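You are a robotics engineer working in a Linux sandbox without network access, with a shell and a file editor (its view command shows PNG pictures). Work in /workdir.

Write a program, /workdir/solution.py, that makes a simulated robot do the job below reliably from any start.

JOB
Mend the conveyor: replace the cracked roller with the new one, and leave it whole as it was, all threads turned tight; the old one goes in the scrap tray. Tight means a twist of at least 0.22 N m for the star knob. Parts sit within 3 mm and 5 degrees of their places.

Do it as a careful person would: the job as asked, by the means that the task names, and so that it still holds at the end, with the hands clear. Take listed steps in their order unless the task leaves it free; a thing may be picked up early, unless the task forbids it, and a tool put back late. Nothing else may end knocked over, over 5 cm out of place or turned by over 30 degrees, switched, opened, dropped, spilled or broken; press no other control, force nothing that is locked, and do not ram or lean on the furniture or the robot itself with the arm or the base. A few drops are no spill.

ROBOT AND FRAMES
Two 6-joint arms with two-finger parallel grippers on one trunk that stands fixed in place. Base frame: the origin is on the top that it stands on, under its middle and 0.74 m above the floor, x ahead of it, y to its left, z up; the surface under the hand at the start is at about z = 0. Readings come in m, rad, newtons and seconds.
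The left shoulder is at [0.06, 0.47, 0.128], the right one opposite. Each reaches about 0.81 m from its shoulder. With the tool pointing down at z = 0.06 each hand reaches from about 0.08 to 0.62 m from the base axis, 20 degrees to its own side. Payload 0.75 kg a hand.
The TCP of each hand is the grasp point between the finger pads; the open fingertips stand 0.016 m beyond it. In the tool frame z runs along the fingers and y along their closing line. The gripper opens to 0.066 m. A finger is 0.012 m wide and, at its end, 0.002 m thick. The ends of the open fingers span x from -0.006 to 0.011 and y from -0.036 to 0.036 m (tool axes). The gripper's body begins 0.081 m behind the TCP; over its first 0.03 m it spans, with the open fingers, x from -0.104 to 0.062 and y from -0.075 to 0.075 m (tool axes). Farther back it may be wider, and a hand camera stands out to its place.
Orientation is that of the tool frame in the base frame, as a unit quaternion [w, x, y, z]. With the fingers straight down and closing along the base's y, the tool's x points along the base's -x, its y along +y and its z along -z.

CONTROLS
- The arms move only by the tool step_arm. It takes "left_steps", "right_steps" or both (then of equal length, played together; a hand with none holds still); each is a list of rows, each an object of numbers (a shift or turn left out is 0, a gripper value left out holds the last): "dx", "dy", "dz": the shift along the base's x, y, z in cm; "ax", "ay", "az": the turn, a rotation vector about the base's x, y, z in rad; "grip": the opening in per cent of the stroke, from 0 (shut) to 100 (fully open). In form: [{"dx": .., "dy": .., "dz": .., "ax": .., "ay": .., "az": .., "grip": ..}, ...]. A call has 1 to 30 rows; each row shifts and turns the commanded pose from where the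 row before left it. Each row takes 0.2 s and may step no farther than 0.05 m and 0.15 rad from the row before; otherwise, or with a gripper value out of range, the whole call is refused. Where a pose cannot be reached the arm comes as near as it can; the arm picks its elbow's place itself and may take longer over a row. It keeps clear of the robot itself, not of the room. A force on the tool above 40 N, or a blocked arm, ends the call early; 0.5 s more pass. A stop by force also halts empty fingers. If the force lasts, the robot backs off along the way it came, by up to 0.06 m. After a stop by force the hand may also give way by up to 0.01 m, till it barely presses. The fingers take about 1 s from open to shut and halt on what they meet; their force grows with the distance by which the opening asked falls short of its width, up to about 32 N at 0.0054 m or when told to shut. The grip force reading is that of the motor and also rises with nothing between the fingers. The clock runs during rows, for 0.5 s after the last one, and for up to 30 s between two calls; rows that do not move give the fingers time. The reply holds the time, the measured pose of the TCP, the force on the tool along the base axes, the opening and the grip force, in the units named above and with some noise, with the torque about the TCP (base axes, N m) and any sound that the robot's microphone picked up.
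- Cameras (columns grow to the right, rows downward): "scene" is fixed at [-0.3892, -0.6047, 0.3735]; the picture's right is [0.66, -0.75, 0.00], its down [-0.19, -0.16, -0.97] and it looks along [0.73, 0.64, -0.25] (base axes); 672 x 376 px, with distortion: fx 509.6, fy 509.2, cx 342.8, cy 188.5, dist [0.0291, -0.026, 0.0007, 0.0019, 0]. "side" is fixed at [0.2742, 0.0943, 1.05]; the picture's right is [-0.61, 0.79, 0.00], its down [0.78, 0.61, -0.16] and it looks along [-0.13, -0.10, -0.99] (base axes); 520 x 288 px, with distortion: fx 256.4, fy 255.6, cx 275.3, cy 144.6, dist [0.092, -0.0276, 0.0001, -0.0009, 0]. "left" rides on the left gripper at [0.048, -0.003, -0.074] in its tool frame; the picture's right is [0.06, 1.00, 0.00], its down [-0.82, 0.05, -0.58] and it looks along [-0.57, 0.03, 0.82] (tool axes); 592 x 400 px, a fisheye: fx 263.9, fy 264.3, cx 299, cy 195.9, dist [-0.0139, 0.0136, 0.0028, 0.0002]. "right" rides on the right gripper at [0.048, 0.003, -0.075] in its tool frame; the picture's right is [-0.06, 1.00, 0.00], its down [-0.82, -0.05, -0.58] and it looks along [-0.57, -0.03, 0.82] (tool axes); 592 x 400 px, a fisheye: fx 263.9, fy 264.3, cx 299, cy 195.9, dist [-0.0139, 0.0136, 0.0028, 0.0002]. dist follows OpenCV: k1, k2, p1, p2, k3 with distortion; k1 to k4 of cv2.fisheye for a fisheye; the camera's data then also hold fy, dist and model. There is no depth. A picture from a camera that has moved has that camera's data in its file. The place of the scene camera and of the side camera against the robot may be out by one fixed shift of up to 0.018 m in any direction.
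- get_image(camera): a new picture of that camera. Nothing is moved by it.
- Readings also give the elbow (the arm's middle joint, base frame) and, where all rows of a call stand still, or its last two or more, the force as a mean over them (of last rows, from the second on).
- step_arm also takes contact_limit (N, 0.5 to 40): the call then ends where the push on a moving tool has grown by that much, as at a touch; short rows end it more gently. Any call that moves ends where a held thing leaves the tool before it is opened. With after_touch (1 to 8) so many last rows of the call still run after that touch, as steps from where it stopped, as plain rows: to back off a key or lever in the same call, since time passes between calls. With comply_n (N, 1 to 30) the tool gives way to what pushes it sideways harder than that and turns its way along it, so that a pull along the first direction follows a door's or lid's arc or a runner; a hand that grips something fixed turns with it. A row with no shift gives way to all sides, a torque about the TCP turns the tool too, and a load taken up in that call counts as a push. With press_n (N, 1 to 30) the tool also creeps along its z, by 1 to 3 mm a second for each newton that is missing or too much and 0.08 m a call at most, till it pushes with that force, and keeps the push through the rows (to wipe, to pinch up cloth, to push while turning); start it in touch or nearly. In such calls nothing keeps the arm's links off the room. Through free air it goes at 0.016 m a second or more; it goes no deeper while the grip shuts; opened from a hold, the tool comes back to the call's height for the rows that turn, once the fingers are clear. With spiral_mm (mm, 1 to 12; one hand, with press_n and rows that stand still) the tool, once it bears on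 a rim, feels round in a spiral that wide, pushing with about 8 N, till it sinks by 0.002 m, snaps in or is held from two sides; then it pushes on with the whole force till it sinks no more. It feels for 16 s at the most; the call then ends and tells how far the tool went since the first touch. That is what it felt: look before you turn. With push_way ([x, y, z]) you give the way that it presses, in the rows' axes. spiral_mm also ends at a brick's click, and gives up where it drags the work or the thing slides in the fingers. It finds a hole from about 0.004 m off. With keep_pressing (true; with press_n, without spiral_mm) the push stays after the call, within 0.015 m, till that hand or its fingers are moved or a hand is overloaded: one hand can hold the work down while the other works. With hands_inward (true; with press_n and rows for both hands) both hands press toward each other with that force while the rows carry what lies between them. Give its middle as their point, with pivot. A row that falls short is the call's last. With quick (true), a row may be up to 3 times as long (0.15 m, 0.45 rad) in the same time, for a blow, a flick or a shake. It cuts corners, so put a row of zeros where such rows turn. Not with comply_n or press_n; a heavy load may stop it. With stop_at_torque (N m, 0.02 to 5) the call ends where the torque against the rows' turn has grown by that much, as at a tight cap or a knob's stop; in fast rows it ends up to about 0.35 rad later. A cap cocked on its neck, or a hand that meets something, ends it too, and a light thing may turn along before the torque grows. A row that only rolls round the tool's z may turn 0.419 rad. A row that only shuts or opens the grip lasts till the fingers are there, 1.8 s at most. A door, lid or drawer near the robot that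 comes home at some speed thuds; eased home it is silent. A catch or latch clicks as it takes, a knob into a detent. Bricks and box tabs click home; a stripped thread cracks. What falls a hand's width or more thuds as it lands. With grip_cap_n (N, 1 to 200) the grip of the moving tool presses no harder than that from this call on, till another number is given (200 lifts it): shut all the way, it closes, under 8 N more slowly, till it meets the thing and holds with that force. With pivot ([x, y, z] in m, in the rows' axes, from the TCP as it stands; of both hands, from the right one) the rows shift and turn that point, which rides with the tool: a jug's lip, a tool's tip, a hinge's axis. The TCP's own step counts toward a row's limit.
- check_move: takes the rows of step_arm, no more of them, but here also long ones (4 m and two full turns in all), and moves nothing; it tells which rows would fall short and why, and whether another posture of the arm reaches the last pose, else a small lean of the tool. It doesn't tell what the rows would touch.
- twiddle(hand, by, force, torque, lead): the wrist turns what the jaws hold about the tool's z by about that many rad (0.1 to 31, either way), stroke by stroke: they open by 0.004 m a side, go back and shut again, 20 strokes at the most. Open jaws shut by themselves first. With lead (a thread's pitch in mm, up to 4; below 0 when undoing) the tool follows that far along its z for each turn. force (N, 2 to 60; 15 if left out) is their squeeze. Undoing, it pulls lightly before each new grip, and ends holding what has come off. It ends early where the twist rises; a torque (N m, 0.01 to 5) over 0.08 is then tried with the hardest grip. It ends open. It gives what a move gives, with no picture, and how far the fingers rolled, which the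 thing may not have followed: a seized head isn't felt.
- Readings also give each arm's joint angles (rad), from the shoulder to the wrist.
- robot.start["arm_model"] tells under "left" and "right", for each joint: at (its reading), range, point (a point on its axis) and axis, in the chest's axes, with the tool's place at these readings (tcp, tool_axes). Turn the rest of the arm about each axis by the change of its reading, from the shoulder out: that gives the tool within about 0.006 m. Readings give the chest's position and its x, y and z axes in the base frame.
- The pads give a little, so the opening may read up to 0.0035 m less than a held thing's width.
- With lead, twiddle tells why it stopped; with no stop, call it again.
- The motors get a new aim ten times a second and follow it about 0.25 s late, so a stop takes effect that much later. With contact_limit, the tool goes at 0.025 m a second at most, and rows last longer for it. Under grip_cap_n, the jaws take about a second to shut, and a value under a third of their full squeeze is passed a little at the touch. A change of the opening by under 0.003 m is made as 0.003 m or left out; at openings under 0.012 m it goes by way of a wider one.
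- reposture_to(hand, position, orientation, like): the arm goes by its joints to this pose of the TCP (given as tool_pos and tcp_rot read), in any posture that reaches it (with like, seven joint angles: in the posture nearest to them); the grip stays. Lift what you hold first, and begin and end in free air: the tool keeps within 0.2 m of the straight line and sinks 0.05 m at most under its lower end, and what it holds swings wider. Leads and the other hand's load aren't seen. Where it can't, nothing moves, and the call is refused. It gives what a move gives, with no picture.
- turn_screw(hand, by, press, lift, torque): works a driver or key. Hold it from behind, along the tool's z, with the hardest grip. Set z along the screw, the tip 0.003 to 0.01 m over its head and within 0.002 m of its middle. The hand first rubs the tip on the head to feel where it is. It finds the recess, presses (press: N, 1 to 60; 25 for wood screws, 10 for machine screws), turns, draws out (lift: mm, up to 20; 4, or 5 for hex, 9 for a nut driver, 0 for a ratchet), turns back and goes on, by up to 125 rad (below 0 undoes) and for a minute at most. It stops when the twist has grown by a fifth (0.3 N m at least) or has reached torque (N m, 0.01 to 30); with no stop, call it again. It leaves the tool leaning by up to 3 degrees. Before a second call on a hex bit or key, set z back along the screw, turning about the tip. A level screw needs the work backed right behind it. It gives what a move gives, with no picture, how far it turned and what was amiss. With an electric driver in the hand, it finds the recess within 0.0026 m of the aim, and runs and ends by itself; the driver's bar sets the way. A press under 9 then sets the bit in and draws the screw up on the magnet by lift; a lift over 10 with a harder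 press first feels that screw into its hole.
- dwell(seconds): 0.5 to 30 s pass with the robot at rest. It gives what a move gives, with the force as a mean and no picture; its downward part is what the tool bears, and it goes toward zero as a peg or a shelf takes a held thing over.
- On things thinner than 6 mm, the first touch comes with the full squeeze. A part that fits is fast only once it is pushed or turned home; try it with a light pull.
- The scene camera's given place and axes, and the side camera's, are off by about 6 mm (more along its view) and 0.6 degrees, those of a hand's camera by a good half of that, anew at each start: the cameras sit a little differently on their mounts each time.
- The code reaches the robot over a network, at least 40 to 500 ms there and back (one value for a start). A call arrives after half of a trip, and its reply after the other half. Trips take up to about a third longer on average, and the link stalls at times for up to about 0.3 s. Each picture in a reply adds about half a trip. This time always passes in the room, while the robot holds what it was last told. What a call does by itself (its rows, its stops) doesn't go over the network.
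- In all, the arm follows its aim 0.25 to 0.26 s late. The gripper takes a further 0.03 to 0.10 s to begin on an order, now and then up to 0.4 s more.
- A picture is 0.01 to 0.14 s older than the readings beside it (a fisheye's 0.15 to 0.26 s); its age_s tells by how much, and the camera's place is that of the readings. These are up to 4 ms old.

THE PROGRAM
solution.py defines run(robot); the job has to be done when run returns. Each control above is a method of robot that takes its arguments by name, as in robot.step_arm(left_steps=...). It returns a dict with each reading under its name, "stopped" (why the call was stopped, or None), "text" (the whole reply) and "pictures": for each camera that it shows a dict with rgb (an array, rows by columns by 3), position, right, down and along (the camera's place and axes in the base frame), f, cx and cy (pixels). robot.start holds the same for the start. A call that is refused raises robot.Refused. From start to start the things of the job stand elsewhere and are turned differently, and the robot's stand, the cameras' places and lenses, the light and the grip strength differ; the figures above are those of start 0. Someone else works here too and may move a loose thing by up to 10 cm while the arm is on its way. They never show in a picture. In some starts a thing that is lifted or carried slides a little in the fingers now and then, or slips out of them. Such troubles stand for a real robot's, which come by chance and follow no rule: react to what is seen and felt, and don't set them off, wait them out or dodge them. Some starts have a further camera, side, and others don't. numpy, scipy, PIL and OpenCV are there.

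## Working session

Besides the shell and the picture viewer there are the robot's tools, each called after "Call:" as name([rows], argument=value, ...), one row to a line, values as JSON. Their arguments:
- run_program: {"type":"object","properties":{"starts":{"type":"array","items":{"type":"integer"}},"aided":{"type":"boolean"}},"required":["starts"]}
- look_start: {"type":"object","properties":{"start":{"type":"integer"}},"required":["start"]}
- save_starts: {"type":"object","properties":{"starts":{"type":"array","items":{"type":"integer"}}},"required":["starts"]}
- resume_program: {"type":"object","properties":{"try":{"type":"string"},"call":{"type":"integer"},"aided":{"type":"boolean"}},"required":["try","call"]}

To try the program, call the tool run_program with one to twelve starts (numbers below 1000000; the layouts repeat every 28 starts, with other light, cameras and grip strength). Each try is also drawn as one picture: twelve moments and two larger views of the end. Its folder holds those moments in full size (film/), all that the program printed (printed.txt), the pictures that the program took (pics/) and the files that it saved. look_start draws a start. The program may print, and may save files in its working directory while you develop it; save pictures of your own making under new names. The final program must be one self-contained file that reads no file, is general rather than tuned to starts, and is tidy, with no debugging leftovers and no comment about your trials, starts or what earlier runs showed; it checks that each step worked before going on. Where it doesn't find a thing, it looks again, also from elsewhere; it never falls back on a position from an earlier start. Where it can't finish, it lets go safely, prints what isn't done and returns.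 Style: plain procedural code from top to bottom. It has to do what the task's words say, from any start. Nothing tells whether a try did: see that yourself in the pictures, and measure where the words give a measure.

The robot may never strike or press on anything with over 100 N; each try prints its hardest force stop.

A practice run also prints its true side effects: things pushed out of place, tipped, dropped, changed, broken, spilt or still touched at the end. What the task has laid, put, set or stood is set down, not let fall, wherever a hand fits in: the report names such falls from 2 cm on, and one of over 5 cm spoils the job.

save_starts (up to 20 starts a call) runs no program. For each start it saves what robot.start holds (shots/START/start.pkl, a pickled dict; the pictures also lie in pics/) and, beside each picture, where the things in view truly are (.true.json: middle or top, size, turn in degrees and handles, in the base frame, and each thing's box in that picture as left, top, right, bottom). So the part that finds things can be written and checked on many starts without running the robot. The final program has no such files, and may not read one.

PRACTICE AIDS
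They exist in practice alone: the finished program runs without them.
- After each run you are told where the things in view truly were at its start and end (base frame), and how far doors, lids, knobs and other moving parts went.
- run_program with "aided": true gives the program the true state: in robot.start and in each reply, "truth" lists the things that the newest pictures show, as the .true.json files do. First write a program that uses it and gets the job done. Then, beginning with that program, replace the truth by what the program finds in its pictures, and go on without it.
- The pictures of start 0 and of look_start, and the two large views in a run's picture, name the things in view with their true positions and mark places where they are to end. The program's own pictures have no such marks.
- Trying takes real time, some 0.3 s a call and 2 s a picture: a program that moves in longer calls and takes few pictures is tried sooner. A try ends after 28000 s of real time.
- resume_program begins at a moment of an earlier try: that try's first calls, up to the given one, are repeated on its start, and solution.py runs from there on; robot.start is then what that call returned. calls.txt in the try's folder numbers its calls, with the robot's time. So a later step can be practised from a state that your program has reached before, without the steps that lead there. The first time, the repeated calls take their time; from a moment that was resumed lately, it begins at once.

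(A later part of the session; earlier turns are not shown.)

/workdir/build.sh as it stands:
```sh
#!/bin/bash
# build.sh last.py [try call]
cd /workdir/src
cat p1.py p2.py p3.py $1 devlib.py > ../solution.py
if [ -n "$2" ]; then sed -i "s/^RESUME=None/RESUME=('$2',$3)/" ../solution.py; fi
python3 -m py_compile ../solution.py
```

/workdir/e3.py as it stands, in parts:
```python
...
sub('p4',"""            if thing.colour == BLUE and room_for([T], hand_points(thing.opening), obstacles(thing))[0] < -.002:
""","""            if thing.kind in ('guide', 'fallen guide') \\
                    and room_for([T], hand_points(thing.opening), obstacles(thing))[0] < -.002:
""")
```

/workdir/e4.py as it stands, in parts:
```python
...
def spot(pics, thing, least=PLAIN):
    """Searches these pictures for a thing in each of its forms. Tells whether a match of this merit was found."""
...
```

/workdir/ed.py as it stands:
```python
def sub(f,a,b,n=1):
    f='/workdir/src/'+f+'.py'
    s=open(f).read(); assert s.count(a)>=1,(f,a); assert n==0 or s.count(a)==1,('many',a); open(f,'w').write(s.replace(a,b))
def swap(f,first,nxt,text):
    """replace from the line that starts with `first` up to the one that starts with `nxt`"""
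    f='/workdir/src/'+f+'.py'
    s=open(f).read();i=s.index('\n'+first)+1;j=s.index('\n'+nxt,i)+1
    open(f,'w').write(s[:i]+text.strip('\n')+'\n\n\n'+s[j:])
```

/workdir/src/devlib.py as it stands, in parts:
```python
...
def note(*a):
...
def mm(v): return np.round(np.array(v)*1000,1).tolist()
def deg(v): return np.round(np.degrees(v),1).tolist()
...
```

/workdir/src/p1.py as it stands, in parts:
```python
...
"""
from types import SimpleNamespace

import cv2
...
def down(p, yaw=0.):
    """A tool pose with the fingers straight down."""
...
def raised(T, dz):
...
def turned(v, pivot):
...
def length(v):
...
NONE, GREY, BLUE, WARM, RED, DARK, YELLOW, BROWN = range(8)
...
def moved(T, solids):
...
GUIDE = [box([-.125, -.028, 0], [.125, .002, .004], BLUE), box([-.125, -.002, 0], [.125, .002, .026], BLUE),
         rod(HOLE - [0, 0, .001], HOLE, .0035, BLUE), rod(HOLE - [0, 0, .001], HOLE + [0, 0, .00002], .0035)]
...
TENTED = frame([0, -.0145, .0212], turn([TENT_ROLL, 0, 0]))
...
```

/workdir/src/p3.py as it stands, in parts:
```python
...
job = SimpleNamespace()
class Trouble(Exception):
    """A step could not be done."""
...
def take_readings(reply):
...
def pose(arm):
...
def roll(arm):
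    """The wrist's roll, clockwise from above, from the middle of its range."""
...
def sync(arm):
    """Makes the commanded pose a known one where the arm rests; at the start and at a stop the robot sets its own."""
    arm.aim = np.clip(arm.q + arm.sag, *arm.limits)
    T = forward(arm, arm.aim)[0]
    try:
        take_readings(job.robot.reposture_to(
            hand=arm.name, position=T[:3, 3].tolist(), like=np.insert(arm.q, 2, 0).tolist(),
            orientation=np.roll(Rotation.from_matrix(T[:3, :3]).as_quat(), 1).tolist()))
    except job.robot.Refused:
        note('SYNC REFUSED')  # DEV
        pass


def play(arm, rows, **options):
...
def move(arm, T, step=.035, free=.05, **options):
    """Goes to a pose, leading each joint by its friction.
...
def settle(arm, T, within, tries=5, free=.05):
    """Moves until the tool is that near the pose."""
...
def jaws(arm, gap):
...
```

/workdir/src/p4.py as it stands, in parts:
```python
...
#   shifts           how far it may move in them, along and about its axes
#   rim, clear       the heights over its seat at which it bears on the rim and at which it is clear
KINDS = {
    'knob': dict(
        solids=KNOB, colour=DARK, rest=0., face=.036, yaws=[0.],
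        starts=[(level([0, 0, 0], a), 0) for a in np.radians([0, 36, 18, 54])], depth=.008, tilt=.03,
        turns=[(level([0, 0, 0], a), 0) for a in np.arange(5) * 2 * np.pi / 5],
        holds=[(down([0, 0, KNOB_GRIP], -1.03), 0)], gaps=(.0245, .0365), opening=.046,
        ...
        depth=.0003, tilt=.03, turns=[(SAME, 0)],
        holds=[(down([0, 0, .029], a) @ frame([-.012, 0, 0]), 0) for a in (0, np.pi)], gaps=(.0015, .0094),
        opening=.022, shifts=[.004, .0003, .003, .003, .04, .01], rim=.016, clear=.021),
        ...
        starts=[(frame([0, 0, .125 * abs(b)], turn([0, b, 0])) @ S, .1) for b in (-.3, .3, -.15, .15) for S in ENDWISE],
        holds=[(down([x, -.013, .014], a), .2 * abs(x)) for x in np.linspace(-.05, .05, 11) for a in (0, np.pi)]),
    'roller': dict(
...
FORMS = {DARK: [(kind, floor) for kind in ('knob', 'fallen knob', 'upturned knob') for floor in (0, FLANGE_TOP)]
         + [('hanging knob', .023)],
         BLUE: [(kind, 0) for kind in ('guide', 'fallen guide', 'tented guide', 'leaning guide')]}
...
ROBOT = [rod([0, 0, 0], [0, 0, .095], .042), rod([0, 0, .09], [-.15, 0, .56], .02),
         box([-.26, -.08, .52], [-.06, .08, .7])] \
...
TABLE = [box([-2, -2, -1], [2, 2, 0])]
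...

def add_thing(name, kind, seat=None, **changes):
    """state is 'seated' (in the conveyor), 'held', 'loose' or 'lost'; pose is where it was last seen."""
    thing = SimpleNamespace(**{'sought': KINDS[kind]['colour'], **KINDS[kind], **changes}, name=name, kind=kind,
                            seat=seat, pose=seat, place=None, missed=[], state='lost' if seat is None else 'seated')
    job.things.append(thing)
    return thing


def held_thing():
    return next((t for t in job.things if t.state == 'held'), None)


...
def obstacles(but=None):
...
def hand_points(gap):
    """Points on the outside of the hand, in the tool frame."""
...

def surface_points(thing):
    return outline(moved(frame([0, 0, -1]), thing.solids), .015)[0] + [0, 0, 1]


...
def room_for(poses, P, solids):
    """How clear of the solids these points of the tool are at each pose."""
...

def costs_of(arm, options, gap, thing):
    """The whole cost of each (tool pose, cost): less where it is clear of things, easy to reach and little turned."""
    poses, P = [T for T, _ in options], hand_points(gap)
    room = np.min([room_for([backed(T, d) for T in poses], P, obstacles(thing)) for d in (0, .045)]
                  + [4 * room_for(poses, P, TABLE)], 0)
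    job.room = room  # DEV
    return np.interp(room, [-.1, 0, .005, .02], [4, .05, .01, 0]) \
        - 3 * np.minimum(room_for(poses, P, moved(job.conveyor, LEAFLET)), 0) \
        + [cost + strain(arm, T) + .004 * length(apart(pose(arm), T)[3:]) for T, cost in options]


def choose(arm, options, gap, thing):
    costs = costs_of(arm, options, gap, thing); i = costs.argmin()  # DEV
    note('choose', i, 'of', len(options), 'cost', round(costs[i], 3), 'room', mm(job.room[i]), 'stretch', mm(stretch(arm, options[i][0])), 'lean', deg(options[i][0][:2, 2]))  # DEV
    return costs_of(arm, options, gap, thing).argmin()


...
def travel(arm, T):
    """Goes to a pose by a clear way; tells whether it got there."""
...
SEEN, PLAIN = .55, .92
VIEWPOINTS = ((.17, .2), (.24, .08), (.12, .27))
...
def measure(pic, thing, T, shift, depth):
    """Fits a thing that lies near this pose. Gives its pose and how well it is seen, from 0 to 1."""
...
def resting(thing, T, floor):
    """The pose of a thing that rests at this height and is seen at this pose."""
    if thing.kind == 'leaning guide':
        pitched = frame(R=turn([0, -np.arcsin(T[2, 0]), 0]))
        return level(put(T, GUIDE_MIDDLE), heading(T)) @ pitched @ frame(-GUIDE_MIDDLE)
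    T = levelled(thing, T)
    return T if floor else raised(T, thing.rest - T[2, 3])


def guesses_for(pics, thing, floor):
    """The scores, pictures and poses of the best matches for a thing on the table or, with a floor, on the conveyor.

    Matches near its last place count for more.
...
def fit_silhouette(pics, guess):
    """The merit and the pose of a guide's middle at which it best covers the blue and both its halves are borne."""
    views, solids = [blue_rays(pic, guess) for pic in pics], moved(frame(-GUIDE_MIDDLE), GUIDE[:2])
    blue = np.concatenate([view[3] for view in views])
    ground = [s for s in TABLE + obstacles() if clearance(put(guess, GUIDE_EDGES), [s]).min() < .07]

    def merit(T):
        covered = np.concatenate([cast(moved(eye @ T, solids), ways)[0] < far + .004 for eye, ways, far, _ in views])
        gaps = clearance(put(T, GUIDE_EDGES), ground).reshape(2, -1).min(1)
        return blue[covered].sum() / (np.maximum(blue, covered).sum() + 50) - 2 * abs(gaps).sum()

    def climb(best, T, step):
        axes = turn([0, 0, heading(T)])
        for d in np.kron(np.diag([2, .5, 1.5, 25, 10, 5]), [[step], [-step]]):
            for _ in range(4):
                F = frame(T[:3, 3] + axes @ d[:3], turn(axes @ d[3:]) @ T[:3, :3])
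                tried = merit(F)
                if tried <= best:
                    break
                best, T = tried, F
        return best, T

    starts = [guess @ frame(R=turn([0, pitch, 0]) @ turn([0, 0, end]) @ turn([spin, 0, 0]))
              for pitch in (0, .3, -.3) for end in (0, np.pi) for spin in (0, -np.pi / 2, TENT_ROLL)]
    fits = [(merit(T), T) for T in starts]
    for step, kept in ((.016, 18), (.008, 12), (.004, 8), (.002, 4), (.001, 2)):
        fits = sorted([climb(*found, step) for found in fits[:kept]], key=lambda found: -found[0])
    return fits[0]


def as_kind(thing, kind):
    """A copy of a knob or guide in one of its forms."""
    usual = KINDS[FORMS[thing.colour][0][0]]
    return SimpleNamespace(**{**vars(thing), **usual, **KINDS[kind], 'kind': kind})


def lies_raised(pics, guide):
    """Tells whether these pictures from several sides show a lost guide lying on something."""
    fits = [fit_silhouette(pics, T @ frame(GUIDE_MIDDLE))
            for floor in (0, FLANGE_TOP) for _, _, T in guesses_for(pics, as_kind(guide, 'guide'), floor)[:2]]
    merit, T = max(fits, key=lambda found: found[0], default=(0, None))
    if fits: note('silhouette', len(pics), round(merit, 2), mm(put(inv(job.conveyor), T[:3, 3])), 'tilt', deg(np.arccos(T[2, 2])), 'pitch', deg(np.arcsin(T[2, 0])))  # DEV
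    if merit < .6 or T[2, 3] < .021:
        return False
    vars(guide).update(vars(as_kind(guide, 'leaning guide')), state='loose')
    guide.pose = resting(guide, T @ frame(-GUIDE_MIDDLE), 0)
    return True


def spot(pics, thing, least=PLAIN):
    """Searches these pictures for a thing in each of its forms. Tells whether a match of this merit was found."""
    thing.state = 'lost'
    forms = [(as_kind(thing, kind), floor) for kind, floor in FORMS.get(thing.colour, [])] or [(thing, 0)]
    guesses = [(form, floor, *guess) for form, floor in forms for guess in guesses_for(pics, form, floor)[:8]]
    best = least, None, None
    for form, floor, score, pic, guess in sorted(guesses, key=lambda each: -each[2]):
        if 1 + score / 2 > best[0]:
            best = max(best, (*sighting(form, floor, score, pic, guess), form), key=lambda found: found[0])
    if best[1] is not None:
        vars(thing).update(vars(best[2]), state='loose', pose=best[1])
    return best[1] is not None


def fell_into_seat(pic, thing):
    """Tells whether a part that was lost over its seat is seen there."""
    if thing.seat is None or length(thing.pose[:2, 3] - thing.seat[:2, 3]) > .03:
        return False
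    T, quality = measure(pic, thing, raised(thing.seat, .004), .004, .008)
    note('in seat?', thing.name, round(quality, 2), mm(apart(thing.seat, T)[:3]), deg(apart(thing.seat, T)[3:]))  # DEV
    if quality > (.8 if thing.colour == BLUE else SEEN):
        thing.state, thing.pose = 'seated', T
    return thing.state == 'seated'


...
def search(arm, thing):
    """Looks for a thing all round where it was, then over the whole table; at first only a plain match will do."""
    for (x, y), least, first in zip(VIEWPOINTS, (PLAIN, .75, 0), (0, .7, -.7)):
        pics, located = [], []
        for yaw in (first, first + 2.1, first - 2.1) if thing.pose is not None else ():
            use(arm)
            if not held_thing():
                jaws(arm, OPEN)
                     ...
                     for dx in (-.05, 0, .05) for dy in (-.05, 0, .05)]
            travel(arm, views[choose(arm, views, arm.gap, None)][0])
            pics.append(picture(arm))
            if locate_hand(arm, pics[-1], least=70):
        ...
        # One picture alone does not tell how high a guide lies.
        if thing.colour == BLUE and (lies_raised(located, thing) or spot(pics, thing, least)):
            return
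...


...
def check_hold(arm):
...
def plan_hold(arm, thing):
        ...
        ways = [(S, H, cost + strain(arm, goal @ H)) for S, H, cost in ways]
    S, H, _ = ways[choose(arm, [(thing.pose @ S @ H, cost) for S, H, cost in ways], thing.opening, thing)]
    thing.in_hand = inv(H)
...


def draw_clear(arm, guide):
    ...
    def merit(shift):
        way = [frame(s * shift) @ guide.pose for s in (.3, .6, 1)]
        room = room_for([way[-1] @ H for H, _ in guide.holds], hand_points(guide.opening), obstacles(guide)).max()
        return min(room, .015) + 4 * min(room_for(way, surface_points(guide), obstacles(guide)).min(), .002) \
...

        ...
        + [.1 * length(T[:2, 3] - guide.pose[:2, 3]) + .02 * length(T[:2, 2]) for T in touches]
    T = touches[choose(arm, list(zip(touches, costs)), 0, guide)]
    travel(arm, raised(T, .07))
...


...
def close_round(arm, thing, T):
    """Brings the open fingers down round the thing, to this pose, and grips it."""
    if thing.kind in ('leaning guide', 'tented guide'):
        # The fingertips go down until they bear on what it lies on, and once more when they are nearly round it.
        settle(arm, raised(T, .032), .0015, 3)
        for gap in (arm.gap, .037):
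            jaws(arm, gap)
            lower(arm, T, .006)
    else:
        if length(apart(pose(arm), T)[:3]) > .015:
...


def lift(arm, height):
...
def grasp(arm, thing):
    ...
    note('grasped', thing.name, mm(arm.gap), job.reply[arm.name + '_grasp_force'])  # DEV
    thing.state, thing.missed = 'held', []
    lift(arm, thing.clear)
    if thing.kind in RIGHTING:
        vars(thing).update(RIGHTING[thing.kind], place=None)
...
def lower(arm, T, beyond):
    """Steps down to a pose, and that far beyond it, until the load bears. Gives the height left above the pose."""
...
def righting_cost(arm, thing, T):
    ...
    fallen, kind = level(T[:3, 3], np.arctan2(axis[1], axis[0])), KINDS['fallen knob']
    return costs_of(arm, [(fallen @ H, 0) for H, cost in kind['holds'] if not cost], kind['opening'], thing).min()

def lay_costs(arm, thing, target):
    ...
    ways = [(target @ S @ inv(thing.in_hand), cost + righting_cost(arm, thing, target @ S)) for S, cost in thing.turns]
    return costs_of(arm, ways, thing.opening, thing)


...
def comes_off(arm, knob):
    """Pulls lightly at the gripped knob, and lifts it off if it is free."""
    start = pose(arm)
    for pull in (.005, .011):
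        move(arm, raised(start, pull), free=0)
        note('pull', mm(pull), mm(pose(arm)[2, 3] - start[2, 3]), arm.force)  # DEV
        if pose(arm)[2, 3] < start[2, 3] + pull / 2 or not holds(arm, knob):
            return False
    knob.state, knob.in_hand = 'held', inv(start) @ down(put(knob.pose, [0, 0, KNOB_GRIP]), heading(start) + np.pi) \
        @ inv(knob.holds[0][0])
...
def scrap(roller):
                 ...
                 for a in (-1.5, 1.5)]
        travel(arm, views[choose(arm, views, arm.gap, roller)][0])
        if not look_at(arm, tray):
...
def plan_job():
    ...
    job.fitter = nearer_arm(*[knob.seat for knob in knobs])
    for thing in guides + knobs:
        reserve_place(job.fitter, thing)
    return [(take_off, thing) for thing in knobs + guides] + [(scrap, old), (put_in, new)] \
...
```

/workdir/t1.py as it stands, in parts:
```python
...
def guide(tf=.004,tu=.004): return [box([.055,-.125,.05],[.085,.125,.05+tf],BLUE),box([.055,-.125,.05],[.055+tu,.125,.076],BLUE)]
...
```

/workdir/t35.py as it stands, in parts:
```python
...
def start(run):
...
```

```bash
cd /workdir && cat > e1.py <<'EOF'
from ed import *
# 3: two uprights; the closing sweep
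sub('p4',"gaps=(.0015, .0094),","gaps=(.0015, .006),")
sub('p4','''def surface_points(thing):''','''def closing_points(thing):
    """Points on the hand that takes a thing. The fingertips close a long way on a guide, so all that way counts."""
    gaps = np.arange(thing.gaps[0], thing.opening, .006) if thing.colour == BLUE else []
    return np.vstack([hand_points(thing.opening)] + [hand_points(gap)[:8] for gap in gaps])


def surface_points(thing):''')
sub('p4','''def costs_of(arm, options, gap, thing):
    """The whole cost of each (tool pose, cost): less where it is clear of things, easy to reach and little turned."""
    poses, P = [T for T, _ in options], hand_points(gap)
''','''def costs_of(arm, options, P, thing):
    """The whole cost of each (tool pose, cost): less where the points P are clear, and the pose is easy to get to."""
    poses = [T for T, _ in options]
''')
sub('p4','''def choose(arm, options, gap, thing):
    costs = costs_of(arm, options, gap, thing); i = costs.argmin()  # DEV''','''def choose(arm, options, P, thing):
    costs = costs_of(arm, options, P, thing); i = costs.argmin()  # DEV''')
sub('p4',"    return costs_of(arm, options, gap, thing).argmin()","    return costs_of(arm, options, P, thing).argmin()")
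sub('p4',"travel(arm, views[choose(arm, views, arm.gap, None)][0])","travel(arm, views[choose(arm, views, hand_points(arm.gap), None)][0])")
sub('p4',"travel(arm, views[choose(arm, views, arm.gap, roller)][0])","travel(arm, views[choose(arm, views, hand_points(arm.gap), roller)][0])")
sub('p4',"for S, H, cost in ways], thing.opening, thing)]","for S, H, cost in ways], closing_points(thing), thing)]")
sub('p4',"H for H, _ in guide.holds], hand_points(guide.opening), obstacles(guide)).max()","H for H, _ in guide.holds], closing_points(guide), obstacles(guide)).max()")
sub('p4',"T = touches[choose(arm, list(zip(touches, costs)), 0, guide)]","T = touches[choose(arm, list(zip(touches, costs)), hand_points(0), guide)]")
sub('p4','''            if thing.kind in ('guide', 'fallen guide') \\
                    and room_for([T], hand_points(thing.opening), obstacles(thing))[0] < -.002:''','''            if thing.kind in ('guide', 'fallen guide') \\
                    and room_for([T], closing_points(thing), obstacles(thing))[0] < -.0005:''')
sub('p4','''    return costs_of(arm, [(fallen @ H, 0) for H, cost in kind['holds'] if not cost], kind['opening'], thing).min()''',
'''    ways = [(fallen @ H, 0) for H, cost in kind['holds'] if not cost]
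    return costs_of(arm, ways, hand_points(kind['opening']), thing).min()''')
sub('p4',"    return costs_of(arm, ways, thing.opening, thing)\n","    return costs_of(arm, ways, hand_points(thing.opening), thing)\n")
sub('p4',"    for thing in guides + knobs:\n        reserve_place","    # The far guide comes off last, so it gets the nearer place and neither is carried over the other.\n    for thing in guides[::-1] + knobs:\n        reserve_place")
# 1: leaning guide
sub('p4',"holds=[(down([x, -.013, .014], a), .2 * abs(x)) for x in np.linspace(-.05, .05, 11) for a in (0, np.pi)]),",
 "holds=[(down([x, -.013, .017 + dz], a), .2 * abs(x) + 4 * dz)\n               for x in np.linspace(-.05, .05, 11) for dz in (0, .004, .008, .012) for a in (0, np.pi)]),")
sub('p4','''    if thing.kind in ('leaning guide', 'tented guide'):
        # The fingertips go down until they bear on what it lies on, and once more when they are nearly round it.
        settle(arm, raised(T, .032), .0015, 3)
        for gap in (arm.gap, .037):
            jaws(arm, gap)
            lower(arm, T, .006)
''','''    if thing.kind == 'leaning guide':
        settle(arm, raised(T, .032), .0015, 3)
        lower(arm, raised(T, .003), 0)
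    elif thing.kind == 'tented guide':
        # The fingertips go down until they bear on the table, and once more when they are nearly round it.
        settle(arm, raised(T, .032), .0015, 3)
        for gap in (arm.gap, .037):
            jaws(arm, gap)
            lower(arm, T, .006)
''')
sub('p4','''    if thing.seat is None or length(thing.pose[:2, 3] - thing.seat[:2, 3]) > .03:
        return False''','''    near, plain = (.12, .8) if thing.colour == BLUE else (.03, SEEN)
    if thing.seat is None or length(thing.pose[:2, 3] - thing.seat[:2, 3]) > near:
        return False''')
sub('p4',"    if quality > (.8 if thing.colour == BLUE else SEEN):\n","    if quality > plain:\n")
sub('p4','''    thing.state, thing.missed = 'held', []
    lift(arm, thing.clear)
''','''    start = pose(arm)
    move(arm, raised(start, thing.clear), .008, free=.003)
    if pose(arm)[2, 3] < start[2, 3] + thing.clear / 3:
        raise Trouble(f'the {thing.name} does not lift')
    thing.state, thing.missed = 'held', []
    check_hold(arm)
''')
# 2: lies_raised
sub('p4',"ground = [s for s in TABLE + obstacles() if","ground = [s for s in TABLE + obstacles()[len(ROBOT):] if")
sub('p4',"    if merit < .6 or T[2, 3] < .021:","    if merit < .6 or T[2, 3] < .028:")
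sub('p4','''    for (x, y), least, first in zip(VIEWPOINTS, (PLAIN, .75, 0), (0, .7, -.7)):
        pics, located = [], []
''','''    located = []
    for (x, y), least, first in zip(VIEWPOINTS, (PLAIN, .75, 0), (0, .7, -.7)):
        pics = []
''')
sub('p4',"(lies_raised(located, thing) or spot(pics, thing, least)):","(len(located) > 1 and lies_raised(located[-3:], thing) or spot(pics, thing, least)):")
EOF
python3 e1.py && grep -n "in seat?" runs/042*/o.txt | cut -c1-170; awk '$1>=165 && $1<=222' runs/042_start10/o.txt | grep -v "spot\|lower\|travel" | cut -c1-170
```

```text
runs/042_start10/o.txt:116:150 286.0 in seat? near guide 0.99 [-1.6, 0.1, 0.3] [0.3, 0.8, 0.1]
runs/042_start10/o.txt:131:168 310.6 in seat? near guide 0.72 [-1.5, 0.3, 24.1] [0.2, 1.5, 0.4]
runs/042_start10/o.txt:135:171 318.8 in seat? near guide 0.62 [-16.5, -0.1, 23.1] [2.9, -0.6, -179.5]
runs/042_start10/o.txt:139:174 328.0 in seat? near guide 0.51 [1.5, 0.1, 3.8] [0.0, -0.0, 0.4]
runs/042_start10/o.txt:174:211 392.4 in seat? near guide 0 [0.0, 0.0, 4.0] [0.0, 0.0, 0.0]
runs/042_start10/o.txt:178:214 399.5 in seat? near guide 0 [0.0, 0.0, 4.0] [0.0, 0.0, 0.0]
runs/042_start10/o.txt:182:217 406.4 in seat? near guide 0 [0.0, 0.0, 4.0] [0.0, 0.0, 0.0]
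runs/042_start10/o.txt:217:255 465.3 in seat? near guide 0 [0.0, 0.0, 4.0] [0.0, 0.0, 0.0]
runs/042_start10/o.txt:221:258 472.6 in seat? near guide 0 [0.0, 0.0, 4.0] [0.0, 0.0, 0.0]
runs/042_start10/o.txt:225:261 479.3 in seat? near guide 0 [0.0, 0.0, 4.0] [0.0, 0.0, 0.0]
runs/042_start10/o.txt:260:298 537.2 in seat? near guide 0 [0.0, 0.0, 4.0] [0.0, 0.0, 0.0]
runs/042_start10/o.txt:264:301 544.4 in seat? near guide 0 [0.0, 0.0, 4.0] [0.0, 0.0, 0.0]
runs/042_start10/o.txt:268:304 551.2 in seat? near guide 0 [0.0, 0.0, 4.0] [0.0, 0.0, 0.0]
runs/042_start10/o.txt:303:341 607.6 in seat? near guide 0 [0.0, 0.0, 4.0] [0.0, 0.0, 0.0]
runs/042_start10/o.txt:307:344 614.5 in seat? near guide 0 [0.0, 0.0, 4.0] [0.0, 0.0, 0.0]
runs/042_start10/o.txt:311:347 621.3 in seat? near guide 0 [0.0, 0.0, 4.0] [0.0, 0.0, 0.0]
runs/042_start10/o.txt:346:384 679.0 in seat? near guide 0 [0.0, 0.0, 4.0] [0.0, 0.0, 0.0]
runs/042_start10/o.txt:350:387 685.9 in seat? near guide 0 [0.0, 0.0, 4.0] [0.0, 0.0, 0.0]
runs/042_start12/o.txt:205:241 421.2 in seat? far guide 0 [0.0, 0.0, 4.0] [0.0, 0.0, 0.0]
runs/042_start12/o.txt:209:244 428.3 in seat? far guide 0 [0.0, 0.0, 4.0] [0.0, 0.0, 0.0]
runs/042_start12/o.txt:213:248 439.4 in seat? far guide 0 [0.0, 0.0, 4.0] [0.0, 0.0, 0.0]
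runs/042_start12/o.txt:248:285 498.4 in seat? far guide 0 [0.0, 0.0, 4.0] [0.0, 0.0, 0.0]
runs/042_start12/o.txt:252:288 505.4 in seat? far guide 0 [0.0, 0.0, 4.0] [0.0, 0.0, 0.0]
runs/042_start12/o.txt:256:292 515.8 in seat? far guide 0 [0.0, 0.0, 4.0] [0.0, 0.0, 0.0]
runs/042_start12/o.txt:291:328 578.9 in seat? far guide 0 [0.0, 0.0, 4.0] [0.0, 0.0, 0.0]
runs/042_start12/o.txt:295:331 586.0 in seat? far guide 0 [0.0, 0.0, 4.0] [0.0, 0.0, 0.0]
runs/042_start12/o.txt:299:335 596.3 in seat? far guide 0 [0.0, 0.0, 4.0] [0.0, 0.0, 0.0]
runs/042_start12/o.txt:334:372 657.4 in seat? far guide 0 [0.0, 0.0, 4.0] [0.0, 0.0, 0.0]
runs/042_start12/o.txt:338:375 663.9 in seat? far guide 0 [0.0, 0.0, 4.0] [0.0, 0.0, 0.0]
runs/042_start12/o.txt:342:379 673.9 in seat? far guide 0 [0.0, 0.0, 4.0] [0.0, 0.0, 0.0]
165 306.4 choose 4 of 9 cost 0.006 room 91.2 stretch 496.4 lean [0.0, 0.0]
168 310.6 locate right 94 0.91 [-1.6, 1.9, -0.6] [0.8, -1.0, 0.8] at [-56.7, 0.2, 170.8] roll 1.2
168 310.6 in seat? near guide 0.72 [-1.5, 0.3, 24.1] [0.2, 1.5, 0.4]
168 310.6 choose 4 of 9 cost 0.008 room 89.2 stretch 496.6 lean [0.0, 0.0]
171 318.8 locate right 106 0.96 [-1.6, 2.4, -2.3] [0.6, -0.8, 0.4] at [-58.0, -0.6, 170.0] roll -0.9
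171 318.8 in seat? near guide 0.62 [-16.5, -0.1, 23.1] [2.9, -0.6, -179.5]
171 318.8 choose 2 of 9 cost 0.236 room 90.8 stretch 523.7 lean [0.0, 0.0]
174 328.0 locate right 103 0.98 [-1.6, 1.0, -0.6] [0.6, -0.9, 0.7] at [-106.4, 47.7, 172.8] roll -2.9
174 328.0 in seat? near guide 0.51 [1.5, 0.1, 3.8] [0.0, -0.0, 0.4]
174 328.0 silhouette 3 0.94 [-65.9, 1.6, 68.5] tilt 31.5 pitch 0.0
174 328.0 FOUND near guide leaning guide loose [-65.9, 1.6, 68.5] [([68.2, 0.7, 63.0], 0, None), ([-65.8, 1.7, 70.0], 35, None)]
175 348.4 choose 11 of 22 cost 0.019 room 6.8 stretch 454.9 lean [0.0, 0.0]
178 354.3 locate right 262 0.95 [-0.4, 2.4, -1.3] [0.9, -0.9, 0.8] at [-66.6, 3.6, 137.6] roll -0.4
178 354.3 choose 11 of 22 cost 0.009 room 6.8 stretch 454.5 lean [0.0, 0.0]
180 357.2   settle [-0.7, 1.2, 0.1] [0.1, -0.1, 0.0] 2
193 370.8 grasped near guide 30.0 33.3
194 372.4 STOP stopped in row 5 (right hand): the force on the tool passed its limit at 50 N (the readings are from after the [ 0.9  0.3 -7.7] -0.01
195 373.2 place near guide [152.0, 44.0] -89.6 merit -2477.9 29
195 373.2 aim 0 of 1 cost 2.491 room -61.8
197 376.4 STOP stopped in row 3 (right hand): the force on the tool passed its limit at 41 N (the readings are from after the [0.1 0.3 1.6] -0.02
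198 377.2 TROUBLE the right hand was stopped on its way
199 378.6 STOP stopped in row 5 (right hand): the force on the tool passed its limit at 44 N (the readings are from after the [-1.6 -2.1  0.8] -0.02
200 379.3 aim 0 of 1 cost 2.491 room -61.8
202 381.2 STOP stopped in row 3 (right hand): the force on the tool passed its limit at 44 N (the readings are from after the [-0.8 -0.5  0. ] 0.02
208 388.2 choose 4 of 9 cost 0.006 room 91.2 stretch 498.1 lean [0.0, 0.0]
211 392.4 locate right 121 0.92 [-0.4, 2.0, -0.8] [0.8, -0.9, 0.8] at [-56.7, 1.9, 171.4] roll 1.2
211 392.4 in seat? near guide 0 [0.0, 0.0, 4.0] [0.0, 0.0, 0.0]
211 392.4 choose 4 of 9 cost 0.008 room 89.0 stretch 497.8 lean [0.0, 0.0]
214 399.5 locate right 127 0.97 [-0.4, 2.9, -1.9] [0.6, -0.8, 0.6] at [-57.2, 2.0, 168.8] roll -0.9
214 399.5 in seat? near guide 0 [0.0, 0.0, 4.0] [0.0, 0.0, 0.0]
214 399.5 choose 2 of 9 cost 0.23 room 91.5 stretch 524.4 lean [0.0, 0.0]
217 406.4 locate right 120 0.98 [-0.3, 1.0, -0.5] [0.6, -0.9, 0.7] at [-106.4, 50.3, 170.7] roll -2.9
217 406.4 in seat? near guide 0 [0.0, 0.0, 4.0] [0.0, 0.0, 0.0]
217 406.4 silhouette 3 0.91 [-70.3, -0.3, 64.0] tilt 78.5 pitch 0.0
217 406.4 FOUND near guide leaning guide loose [-70.3, -0.3, 64.0] [([68.2, 0.7, 63.0], 0, None), ([-71.8, 1.7, 63.0], 0, None)]
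218 420.3 choose 10 of 22 cost 0.03 room 3.8 stretch 449.5 lean [-0.0, 0.0]
221 426.2 locate right 290 0.87 [-0.2, 2.2, -1.6] [0.9, -1.0, 0.9] at [-71.1, 0.9, 132.7] roll -0.4
221 426.2 choose 10 of 22 cost 0.02 room 3.8 stretch 449.8 lean [-0.0, 0.0]
```

```bash
cd /workdir && cat > e2.py <<'EOF'
from ed import *
swap('p4','def as_kind(','def lies_raised(','''
def as_kind(thing, kind, **changes):
    """A copy of a thing in one of its forms."""
    form = {**KINDS[thing.usual], **KINDS[kind]} if thing.colour in FORMS else {}
    return SimpleNamespace(**{**vars(thing), **form, 'kind': kind, **changes})
''')
sub('p4','''name=name, kind=kind,
                            seat=seat, pose=seat, place=None, missed=[], state='lost' if seat is None else 'seated')''','''name=name, kind=kind, usual=kind,
                            seat=seat, pose=seat, place=None, missed=[], state='lost' if seat is None else 'seated')''')
sub('p4',"    forms = [(as_kind(thing, kind), floor) for kind, floor in FORMS.get(thing.colour, [])] or [(thing, 0)]\n",
"    forms = [(as_kind(thing, kind), floor) for kind, floor in FORMS.get(thing.colour, [(thing.usual, 0)])]\n")
sub('p4','''    T, quality = measure(pic, thing, raised(thing.seat, .004), .004, .008)
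''','''    seated = as_kind(thing, thing.usual, pose=raised(thing.seat, .004))
    T, quality = measure(pic, seated, seated.pose, .004, .008)
''')
sub('p4',"        thing.state, thing.pose = 'seated', T\n","        vars(thing).update(vars(seated), state='seated', pose=T)\n")
EOF
python3 e2.py && ./build.sh "p4.py x9.py" && grep -n "def as_kind" -A5 solution.py && awk 'length>120 && !/# DEV/' src/p[1-4].py
```

```text
1103:def as_kind(thing, kind, **changes):
1104-    """A copy of a thing in one of its forms."""
1105-    form = {**KINDS[thing.usual], **KINDS[kind]} if thing.colour in FORMS else {}
1106-    return SimpleNamespace(**{**vars(thing), **form, 'kind': kind, **changes})
1107-
1108-
        solids=moved(TENTED, GUIDE), face=.012, gaps=(.02, .0345), opening=.046, shifts=[.004, .003, .003, .15, .04, .01],
    thing = SimpleNamespace(**{'sought': KINDS[kind]['colour'], **KINDS[kind], **changes}, name=name, kind=kind, usual=kind,
```

```bash
cd /workdir && cat > e3.py <<'EOF'
from ed import *
sub('p4',"""        solids=moved(TENTED, GUIDE), face=.012, gaps=(.02, .0345), opening=.046, shifts=[.004, .003, .003, .15, .04, .01],
""","""        solids=moved(TENTED, GUIDE), face=.012, gaps=(.02, .0345), opening=.046,
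        shifts=[.004, .003, .003, .15, .04, .01],
""")
swap('p4','def add_thing(','def held_thing(','''
def add_thing(name, kind, seat=None, **changes):
    """state is 'seated' (in the conveyor), 'held', 'loose' or 'lost'; pose is where it was last seen."""
    thing = SimpleNamespace(**{'sought': KINDS[kind]['colour'], **KINDS[kind], **changes},
                            name=name, kind=kind, usual=kind, seat=seat, pose=seat, place=None, missed=[],
                            state='lost' if seat is None else 'seated')
    job.things.append(thing)
    return thing
''')
sub('p3','''    try:
        take_readings(job.robot.reposture_to(
            hand=arm.name, position=T[:3, 3].tolist(), like=np.insert(arm.q, 2, 0).tolist(),
            orientation=np.roll(Rotation.from_matrix(T[:3, :3]).as_quat(), 1).tolist()))
    except job.robot.Refused:
        note('SYNC REFUSED')  # DEV
        pass
''','''    # A refusal only leaves a small offset, which the next moves take for sag.
    with suppress(job.robot.Refused):
        take_readings(job.robot.reposture_to(
            hand=arm.name, position=T[:3, 3].tolist(), like=np.insert(arm.q, 2, 0).tolist(),
            orientation=np.roll(Rotation.from_matrix(T[:3, :3]).as_quat(), 1).tolist()))
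''')
sub('p1',"from types import SimpleNamespace\n","from contextlib import suppress\nfrom types import SimpleNamespace\n")
sub('p4','''#   rim, clear       the heights over its seat at which it bears on the rim and at which it is clear
''','''#   rim, clear       the heights over its seat at which it bears on the rim and at which it is clear
# The forms of a dropped knob or guide give only what differs from the upright one.
''')
EOF
python3 e3.py
grep -c "SYNC REFUSED" runs/03[4-9]*/o.txt runs/04*/o.txt | grep -v ":0"
cat > final.sh <<'EOF'
#!/bin/bash
# writes the single final file
cd /workdir/src
cat p1.py p2.py p3.py p4.py | grep -v "# DEV$" | python3 -c "
import sys,re
s=sys.stdin.read()
s=re.sub(r'\n+(# -{60,} )',r'\n\n\n\1',s)
sys.stdout.write(s)" > ../${1:-solution.py}
cd ..; python3 -m py_compile ${1:-solution.py}; awk 'length>120' ${1:-solution.py}; grep -n "note(\|mm(\|deg(\|open(" ${1:-solution.py}; python3 -m pyflakes ${1:-solution.py} 2>&1 | head; wc -l ${1:-solution.py}
EOF
chmod +x final.sh; ./final.sh cand.py; sed -i 's/^CAP=globals().get(.CAP.,1200)/CAP=globals().get("CAP",5000)/' src/devlib.py; ./build.sh "p4.py x9.py"
```

```text
runs/037_start1/o.txt:1
runs/037_start12/o.txt:2
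runs/037_start4/o.txt:1
runs/038_start6/o.txt:3
python3.13: No module named pyflakes
1791 cand.py
```

Call:
run_program(starts=[8,9,10,11,12,13], aided=true)

```text
start 8: the program crashed; ended at 660 s after 271 calls; force stops 0; side effects: none; picture: runs/043_start8/film.png
truly, at the start (base frame, m): yellow roller middle [0.28, 0.17, 0.046], turned -90.0 degrees; yellow roller middle [0.28, 0.11, 0.046], turned -90.0 degrees; new roller middle [0.36, -0.102, 0.016], turned -106.0 degrees; yellow roller middle [0.28, -0.01, 0.046], turned -90.0 degrees; side guide middle [0.35, 0.08, 0.063], turned -90.0 degrees; side guide middle [0.21, 0.08, 0.063], turned 90.0 degrees; star knob middle [0.352, 0.079, 0.075], turned -90.0 degrees; star knob middle [0.208, 0.079, 0.075], turned -90.0 degrees; cracked roller middle [0.28, 0.05, 0.046], turned -90.0 degrees; scrap top [0.25, 0.401, 0.004], turned -97.0 degrees; leaflet middle [0.548, 0.124, 0.133], turned -91.0 degrees; scrap tray middle [0.25, 0.401, 0.018], turned -97.0 degrees
truly, at the end (base frame, m): yellow roller middle [0.28, 0.17, 0.046], turned -90.0 degrees; yellow roller middle [0.28, 0.11, 0.046], turned -90.0 degrees; new roller middle [0.36, -0.102, 0.016], turned -106.0 degrees; yellow roller middle [0.28, -0.01, 0.046], turned -90.0 degrees; side guide middle [0.119, 0.163, 0.013], turned -110.0 degrees; side guide middle [0.103, 0.094, 0.005], turned 70.0 degrees; star knob middle [0.379, 0.428, 0.021], turned -38.0 degrees; star knob middle [0.326, 0.278, 0.021], turned -22.0 degrees; cracked roller middle [0.28, 0.05, 0.046], turned -90.0 degrees; scrap top [0.25, 0.401, 0.004], turned -97.0 degrees; scrap tray middle [0.25, 0.401, 0.018], turned -97.0 degrees;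 leaflet middle [0.548, 0.124, 0.133], turned -91.0 degrees
real 1214 cpu 461 pics 33
Traceback (most recent call last):
  File "solution.py", line 1923, in run
    try: _run(r)
         ~~~~^^^
  File "solution.py", line 1874, in run
    try: persist(cycle(k),t)
         ~~~~~~~^^^^^^^^^^^^
  File "solution.py", line 1861, in persist
    return step(thing)
  File "solution.py", line 1854, in step
    grasp(arm,t);lay_aside(arm,t)
    ~~~~~^^^^^^^
  File "solution.py", line 1424, in grasp
    reach_over(arm, thing)
    ~~~~~~~~~~^^^^^^^^^^^^
  File "solution.py", line 1375, in reach_over
    travel(arm, backed(plan_hold(arm, thing), .085))
    ~~~~~~^^^^^^^^^^^^^^^^^^^^^^^^^^^^^^^^^^^^^^^^^^
  File "solution.py", line 893, in travel
    sync(arm)
    ~~~~^^^^^
  File "solution.py", line 544, in sync
    take_readings(job.robot.reposture_to(
                  ~~~~~~~~~~~~~~~~~~~~~~^
  File "solution.py", line 1903, in call
    assert _time.time()-s.t0<CAP,'time cap'
           ^^^^^^^^^^^^^^^^^^^^^
AssertionError: time cap

start 9: the program crashed; ended at 725 s after 365 calls; force stops 0; side effects: none; picture: runs/043_start9/film.png
truly, at the start (base frame, m): yellow roller middle [0.33, 0.02, 0.046], turned -90.0 degrees; yellow roller middle [0.33, -0.04, 0.046], turned -90.0 degrees; new roller middle [0.351, -0.376, 0.016], turned -135.0 degrees; yellow roller middle [0.33, -0.16, 0.046], turned -90.0 degrees; side guide middle [0.4, -0.07, 0.063], turned -90.0 degrees; side guide middle [0.26, -0.07, 0.063], turned 90.0 degrees; star knob middle [0.402, -0.071, 0.075], turned -90.0 degrees; star knob middle [0.258, -0.071, 0.075], turned -90.0 degrees; cracked roller middle [0.33, -0.1, 0.046], turned -90.0 degrees; scrap top [0.28, 0.232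, 0.004], turned -86.0 degrees; scrap tray middle [0.28, 0.232, 0.018], turned -86.0 degrees; leaflet middle [0.607, -0.16, 0.133], turned -84.0 degrees
truly, at the end (base frame, m): yellow roller middle [0.33, 0.02, 0.045], turned -90.0 degrees; yellow roller middle [0.33, -0.04, 0.045], turned -90.0 degrees; new roller middle [0.328, -0.409, 0.016], turned 46.0 degrees; yellow roller middle [0.33, -0.16, 0.045], turned -90.0 degrees; side guide middle [0.165, -0.191, 0.013], turned -58.0 degrees; side guide middle [0.246, -0.27, 0.023], turned 132.0 degrees; star knob middle [0.056, -0.19, 0.021], turned 8.0 degrees; star knob middle [0.17, 0.017, 0.021], turned -21.0 degrees; cracked roller middle [0.33, -0.1, 0.045], turned -90.0 degrees; scrap top [0.28, 0.232, 0.004], turned -86.0 degrees; scrap tray middle [0.28, 0.232, 0.018], turned -86.0 degrees; leaflet middle [0.607, -0.16, 0.133], turned -84.0 degrees
real 1151 cpu 306 pics 44
Traceback (most recent call last):
  File "solution.py", line 1923, in run
    try: _run(r)
         ~~~~^^^
  File "solution.py", line 1874, in run
    try: persist(cycle(k),t)
         ~~~~~~~^^^^^^^^^^^^
  File "solution.py", line 1861, in persist
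    return step(thing)
  File "solution.py", line 1854, in step
    grasp(arm,t);lay_aside(arm,t)
    ~~~~~^^^^^^^
  File "solution.py", line 1424, in grasp
    reach_over(arm, thing)
    ~~~~~~~~~~^^^^^^^^^^^^
  File "solution.py", line 1375, in reach_over
    travel(arm, backed(plan_hold(arm, thing), .085))
    ~~~~~~^^^^^^^^^^^^^^^^^^^^^^^^^^^^^^^^^^^^^^^^^^
  File "solution.py", line 893, in travel
    sync(arm)
    ~~~~^^^^^
  File "solution.py", line 544, in sync
    take_readings(job.robot.reposture_to(
                  ~~~~~~~~~~~~~~~~~~~~~~^
  File "solution.py", line 1903, in call
    assert _time.time()-s.t0<CAP,'time cap'
           ^^^^^^^^^^^^^^^^^^^^^
AssertionError: time cap

start 10: the program ran to its end; ended at 773 s after 432 calls; force stops 0; side effects: none; picture: runs/043_start10/film.png
truly, at the start (base frame, m): yellow roller middle [0.28, 0.02, 0.046], turned -90.0 degrees; yellow roller middle [0.28, -0.04, 0.046], turned -90.0 degrees; new roller middle [0.43, -0.138, 0.016], turned -180.0 degrees; yellow roller middle [0.28, -0.16, 0.046], turned -90.0 degrees; side guide middle [0.35, -0.07, 0.063], turned -90.0 degrees; side guide middle [0.21, -0.07, 0.063], turned 90.0 degrees; star knob middle [0.352, -0.071, 0.075], turned -90.0 degrees; star knob middle [0.208, -0.071, 0.075], turned -90.0 degrees; cracked roller middle [0.28, -0.1, 0.046], turned -90.0 degrees; scrap top [0.343, 0.256, 0.004], turned -99.0 degrees; scrap tray middle [0.343, 0.256, 0.018], turned -99.0 degrees; leaflet middle [0.59, -0.107, 0.133], turned -87.0 degrees
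truly, at the end (base frame, m): yellow roller middle [0.28, 0.02, 0.046], turned -90.0 degrees; yellow roller middle [0.28, -0.04, 0.045], turned -90.0 degrees; new roller middle [0.43, -0.138, 0.016], turned -180.0 degrees; yellow roller middle [0.28, -0.16, 0.046], turned -90.0 degrees; side guide middle [0.349, -0.516, 0.013], turned 151.0 degrees; side guide middle [0.06, -0.163, 0.013], turned 150.0 degrees; star knob middle [0.361, -0.355, 0.021], turned -1.0 degrees; star knob middle [-0.001, -0.2, 0.021], turned -15.0 degrees; cracked roller middle [0.28, -0.1, 0.046], turned -90.0 degrees; scrap top [0.343, 0.256, 0.004], turned -99.0 degrees; scrap tray middle [0.343, 0.256, 0.018], turned -99.0 degrees; leaflet middle [0.59, -0.107, 0.133], turned -87.0 degrees
real 974 cpu 145 pics 52

start 11: the program crashed; ended at 653 s after 248 calls; force stops 0; side effects: none; picture: runs/043_start11/film.png
truly, at the start (base frame, m): yellow roller middle [0.18, 0.07, 0.046], turned -90.0 degrees; yellow roller middle [0.18, 0.01, 0.046], turned -90.0 degrees; new roller middle [0.302, -0.07, 0.016], turned 179.0 degrees; yellow roller middle [0.18, -0.11, 0.046], turned -90.0 degrees; side guide middle [0.25, -0.02, 0.063], turned -90.0 degrees; side guide middle [0.11, -0.02, 0.063], turned 90.0 degrees; star knob middle [0.252, -0.021, 0.075], turned -90.0 degrees; star knob middle [0.108, -0.021, 0.075], turned -90.0 degrees; cracked roller middle [0.18, -0.05, 0.046], turned -90.0 degrees; scrap top [0.268, 0.211, 0.004], turned -117.0 degrees; leaflet middle [0.446, -0.151, 0.133], turned -93.0 degrees; scrap tray middle [0.268, 0.211, 0.018], turned -117.0 degrees
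truly, at the end (base frame, m): yellow roller middle [0.18, 0.07, 0.045], turned -90.0 degrees; yellow roller middle [0.181, 0.01, 0.046], turned -90.0 degrees; new roller middle [0.302, -0.07, 0.016], turned 179.0 degrees; yellow roller middle [0.181, -0.11, 0.045], turned -90.0 degrees; side guide middle [0.25, -0.02, 0.063], turned -90.0 degrees; side guide middle [-0.036, -0.235, 0.013], turned -103.0 degrees; star knob middle [0.26, -0.316, 0.021], turned -86.0 degrees; star knob middle [-0.087, -0.179, 0.012], turned -90.0 degrees; cracked roller middle [0.18, -0.05, 0.045], turned -90.0 degrees; scrap top [0.268, 0.211, 0.004], turned -117.0 degrees; scrap tray middle [0.268, 0.211, 0.018], turned -117.0 degrees
real 1168 cpu 414 pics 35
Traceback (most recent call last):
  File "solution.py", line 1923, in run
    try: _run(r)
         ~~~~^^^
  File "solution.py", line 1874, in run
    try: persist(cycle(k),t)
         ~~~~~~~^^^^^^^^^^^^
  File "solution.py", line 1861, in persist
    return step(thing)
  File "solution.py", line 1854, in step
    grasp(arm,t);lay_aside(arm,t)
    ~~~~~^^^^^^^
  File "solution.py", line 1424, in grasp
    reach_over(arm, thing)
    ~~~~~~~~~~^^^^^^^^^^^^
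  File "solution.py", line 1375, in reach_over
    travel(arm, backed(plan_hold(arm, thing), .085))
    ~~~~~~^^^^^^^^^^^^^^^^^^^^^^^^^^^^^^^^^^^^^^^^^^
  File "solution.py", line 893, in travel
    sync(arm)
    ~~~~^^^^^
  File "solution.py", line 544, in sync
    take_readings(job.robot.reposture_to(
                  ~~~~~~~~~~~~~~~~~~~~~~^
  File "solution.py", line 1903, in call
    assert _time.time()-s.t0<CAP,'time cap'
           ^^^^^^^^^^^^^^^^^^^^^
AssertionError: time cap

start 12: the program ran to its end; ended at 606 s after 301 calls; force stops 0; side effects: none; picture: runs/043_start12/film.png
truly, at the start (base frame, m): yellow roller middle [0.33, -0.03, 0.046], turned -90.0 degrees; yellow roller middle [0.33, -0.09, 0.046], turned -90.0 degrees; new roller middle [0.483, -0.194, 0.016], turned -3.0 degrees; yellow roller middle [0.33, -0.21, 0.046], turned -90.0 degrees; side guide middle [0.4, -0.12, 0.063], turned -90.0 degrees; side guide middle [0.26, -0.12, 0.063], turned 90.0 degrees; star knob middle [0.402, -0.121, 0.075], turned -90.0 degrees; star knob middle [0.258, -0.121, 0.075], turned -90.0 degrees; cracked roller middle [0.33, -0.15, 0.046], turned -90.0 degrees; scrap top [0.303, 0.165, 0.004], turned -80.0 degrees; scrap tray middle [0.303, 0.165, 0.018], turned -80.0 degrees; leaflet middle [0.632, -0.198, 0.133], turned -91.0 degrees
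truly, at the end (base frame, m): yellow roller middle [0.329, -0.03, 0.045], turned -90.0 degrees; yellow roller middle [0.33, -0.09, 0.045], turned -90.0 degrees; new roller middle [0.483, -0.194, 0.016], turned -3.0 degrees; yellow roller middle [0.33, -0.21, 0.045], turned -90.0 degrees; side guide middle [0.383, -0.531, 0.013], turned -26.0 degrees; side guide middle [0.082, -0.204, 0.013], turned -59.0 degrees; star knob middle [0.194, 0.025, 0.021], turned 81.0 degrees; star knob middle [0.189, -0.036, 0.021], turned -80.0 degrees; cracked roller middle [0.33, -0.15, 0.045], turned -90.0 degrees; scrap top [0.303, 0.165, 0.004], turned -80.0 degrees; scrap tray middle [0.303, 0.165, 0.018], turned -80.0 degrees; leaflet middle [0.632, -0.198, 0.133], turned -91.0 degrees
real 818 cpu 141 pics 36

start 13: the program ran to its end; ended at 713 s after 408 calls; force stops 0; side effects: none; picture: runs/043_start13/film.png
truly, at the start (base frame, m): yellow roller middle [0.28, 0.07, 0.046], turned -90.0 degrees; yellow roller middle [0.28, 0.01, 0.046], turned -90.0 degrees; new roller middle [0.299, -0.187, 0.016], turned 75.0 degrees; yellow roller middle [0.28, -0.11, 0.046], turned -90.0 degrees; side guide middle [0.35, -0.02, 0.063], turned -90.0 degrees; side guide middle [0.21, -0.02, 0.063], turned 90.0 degrees; star knob middle [0.352, -0.021, 0.075], turned -90.0 degrees; star knob middle [0.208, -0.021, 0.075], turned -90.0 degrees; cracked roller middle [0.28, -0.05, 0.046], turned -90.0 degrees; scrap top [0.364, 0.227, 0.004], turned -95.0 degrees; scrap tray middle [0.364, 0.227, 0.018], turned -95.0 degrees; leaflet middle [0.564, 0.004, 0.133], turned -95.0 degrees
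truly, at the end (base frame, m): yellow roller middle [0.28, 0.07, 0.046], turned -90.0 degrees; yellow roller middle [0.28, 0.01, 0.045], turned -90.0 degrees; new roller middle [0.299, -0.187, 0.016], turned 75.0 degrees; yellow roller middle [0.28, -0.11, 0.045], turned -90.0 degrees; side guide middle [0.339, -0.441, 0.013], turned 179.0 degrees; side guide middle [0.073, -0.171, 0.013], turned 89.0 degrees; star knob middle [0.356, -0.301, 0.021], turned -72.0 degrees; star knob middle [0.0, -0.202, 0.021], turned -17.0 degrees; cracked roller middle [0.28, -0.05, 0.045], turned -90.0 degrees; scrap top [0.364, 0.227, 0.004], turned -95.0 degrees; scrap tray middle [0.364, 0.227, 0.018], turned -95.0 degrees
real 951 cpu 153 pics 46
```

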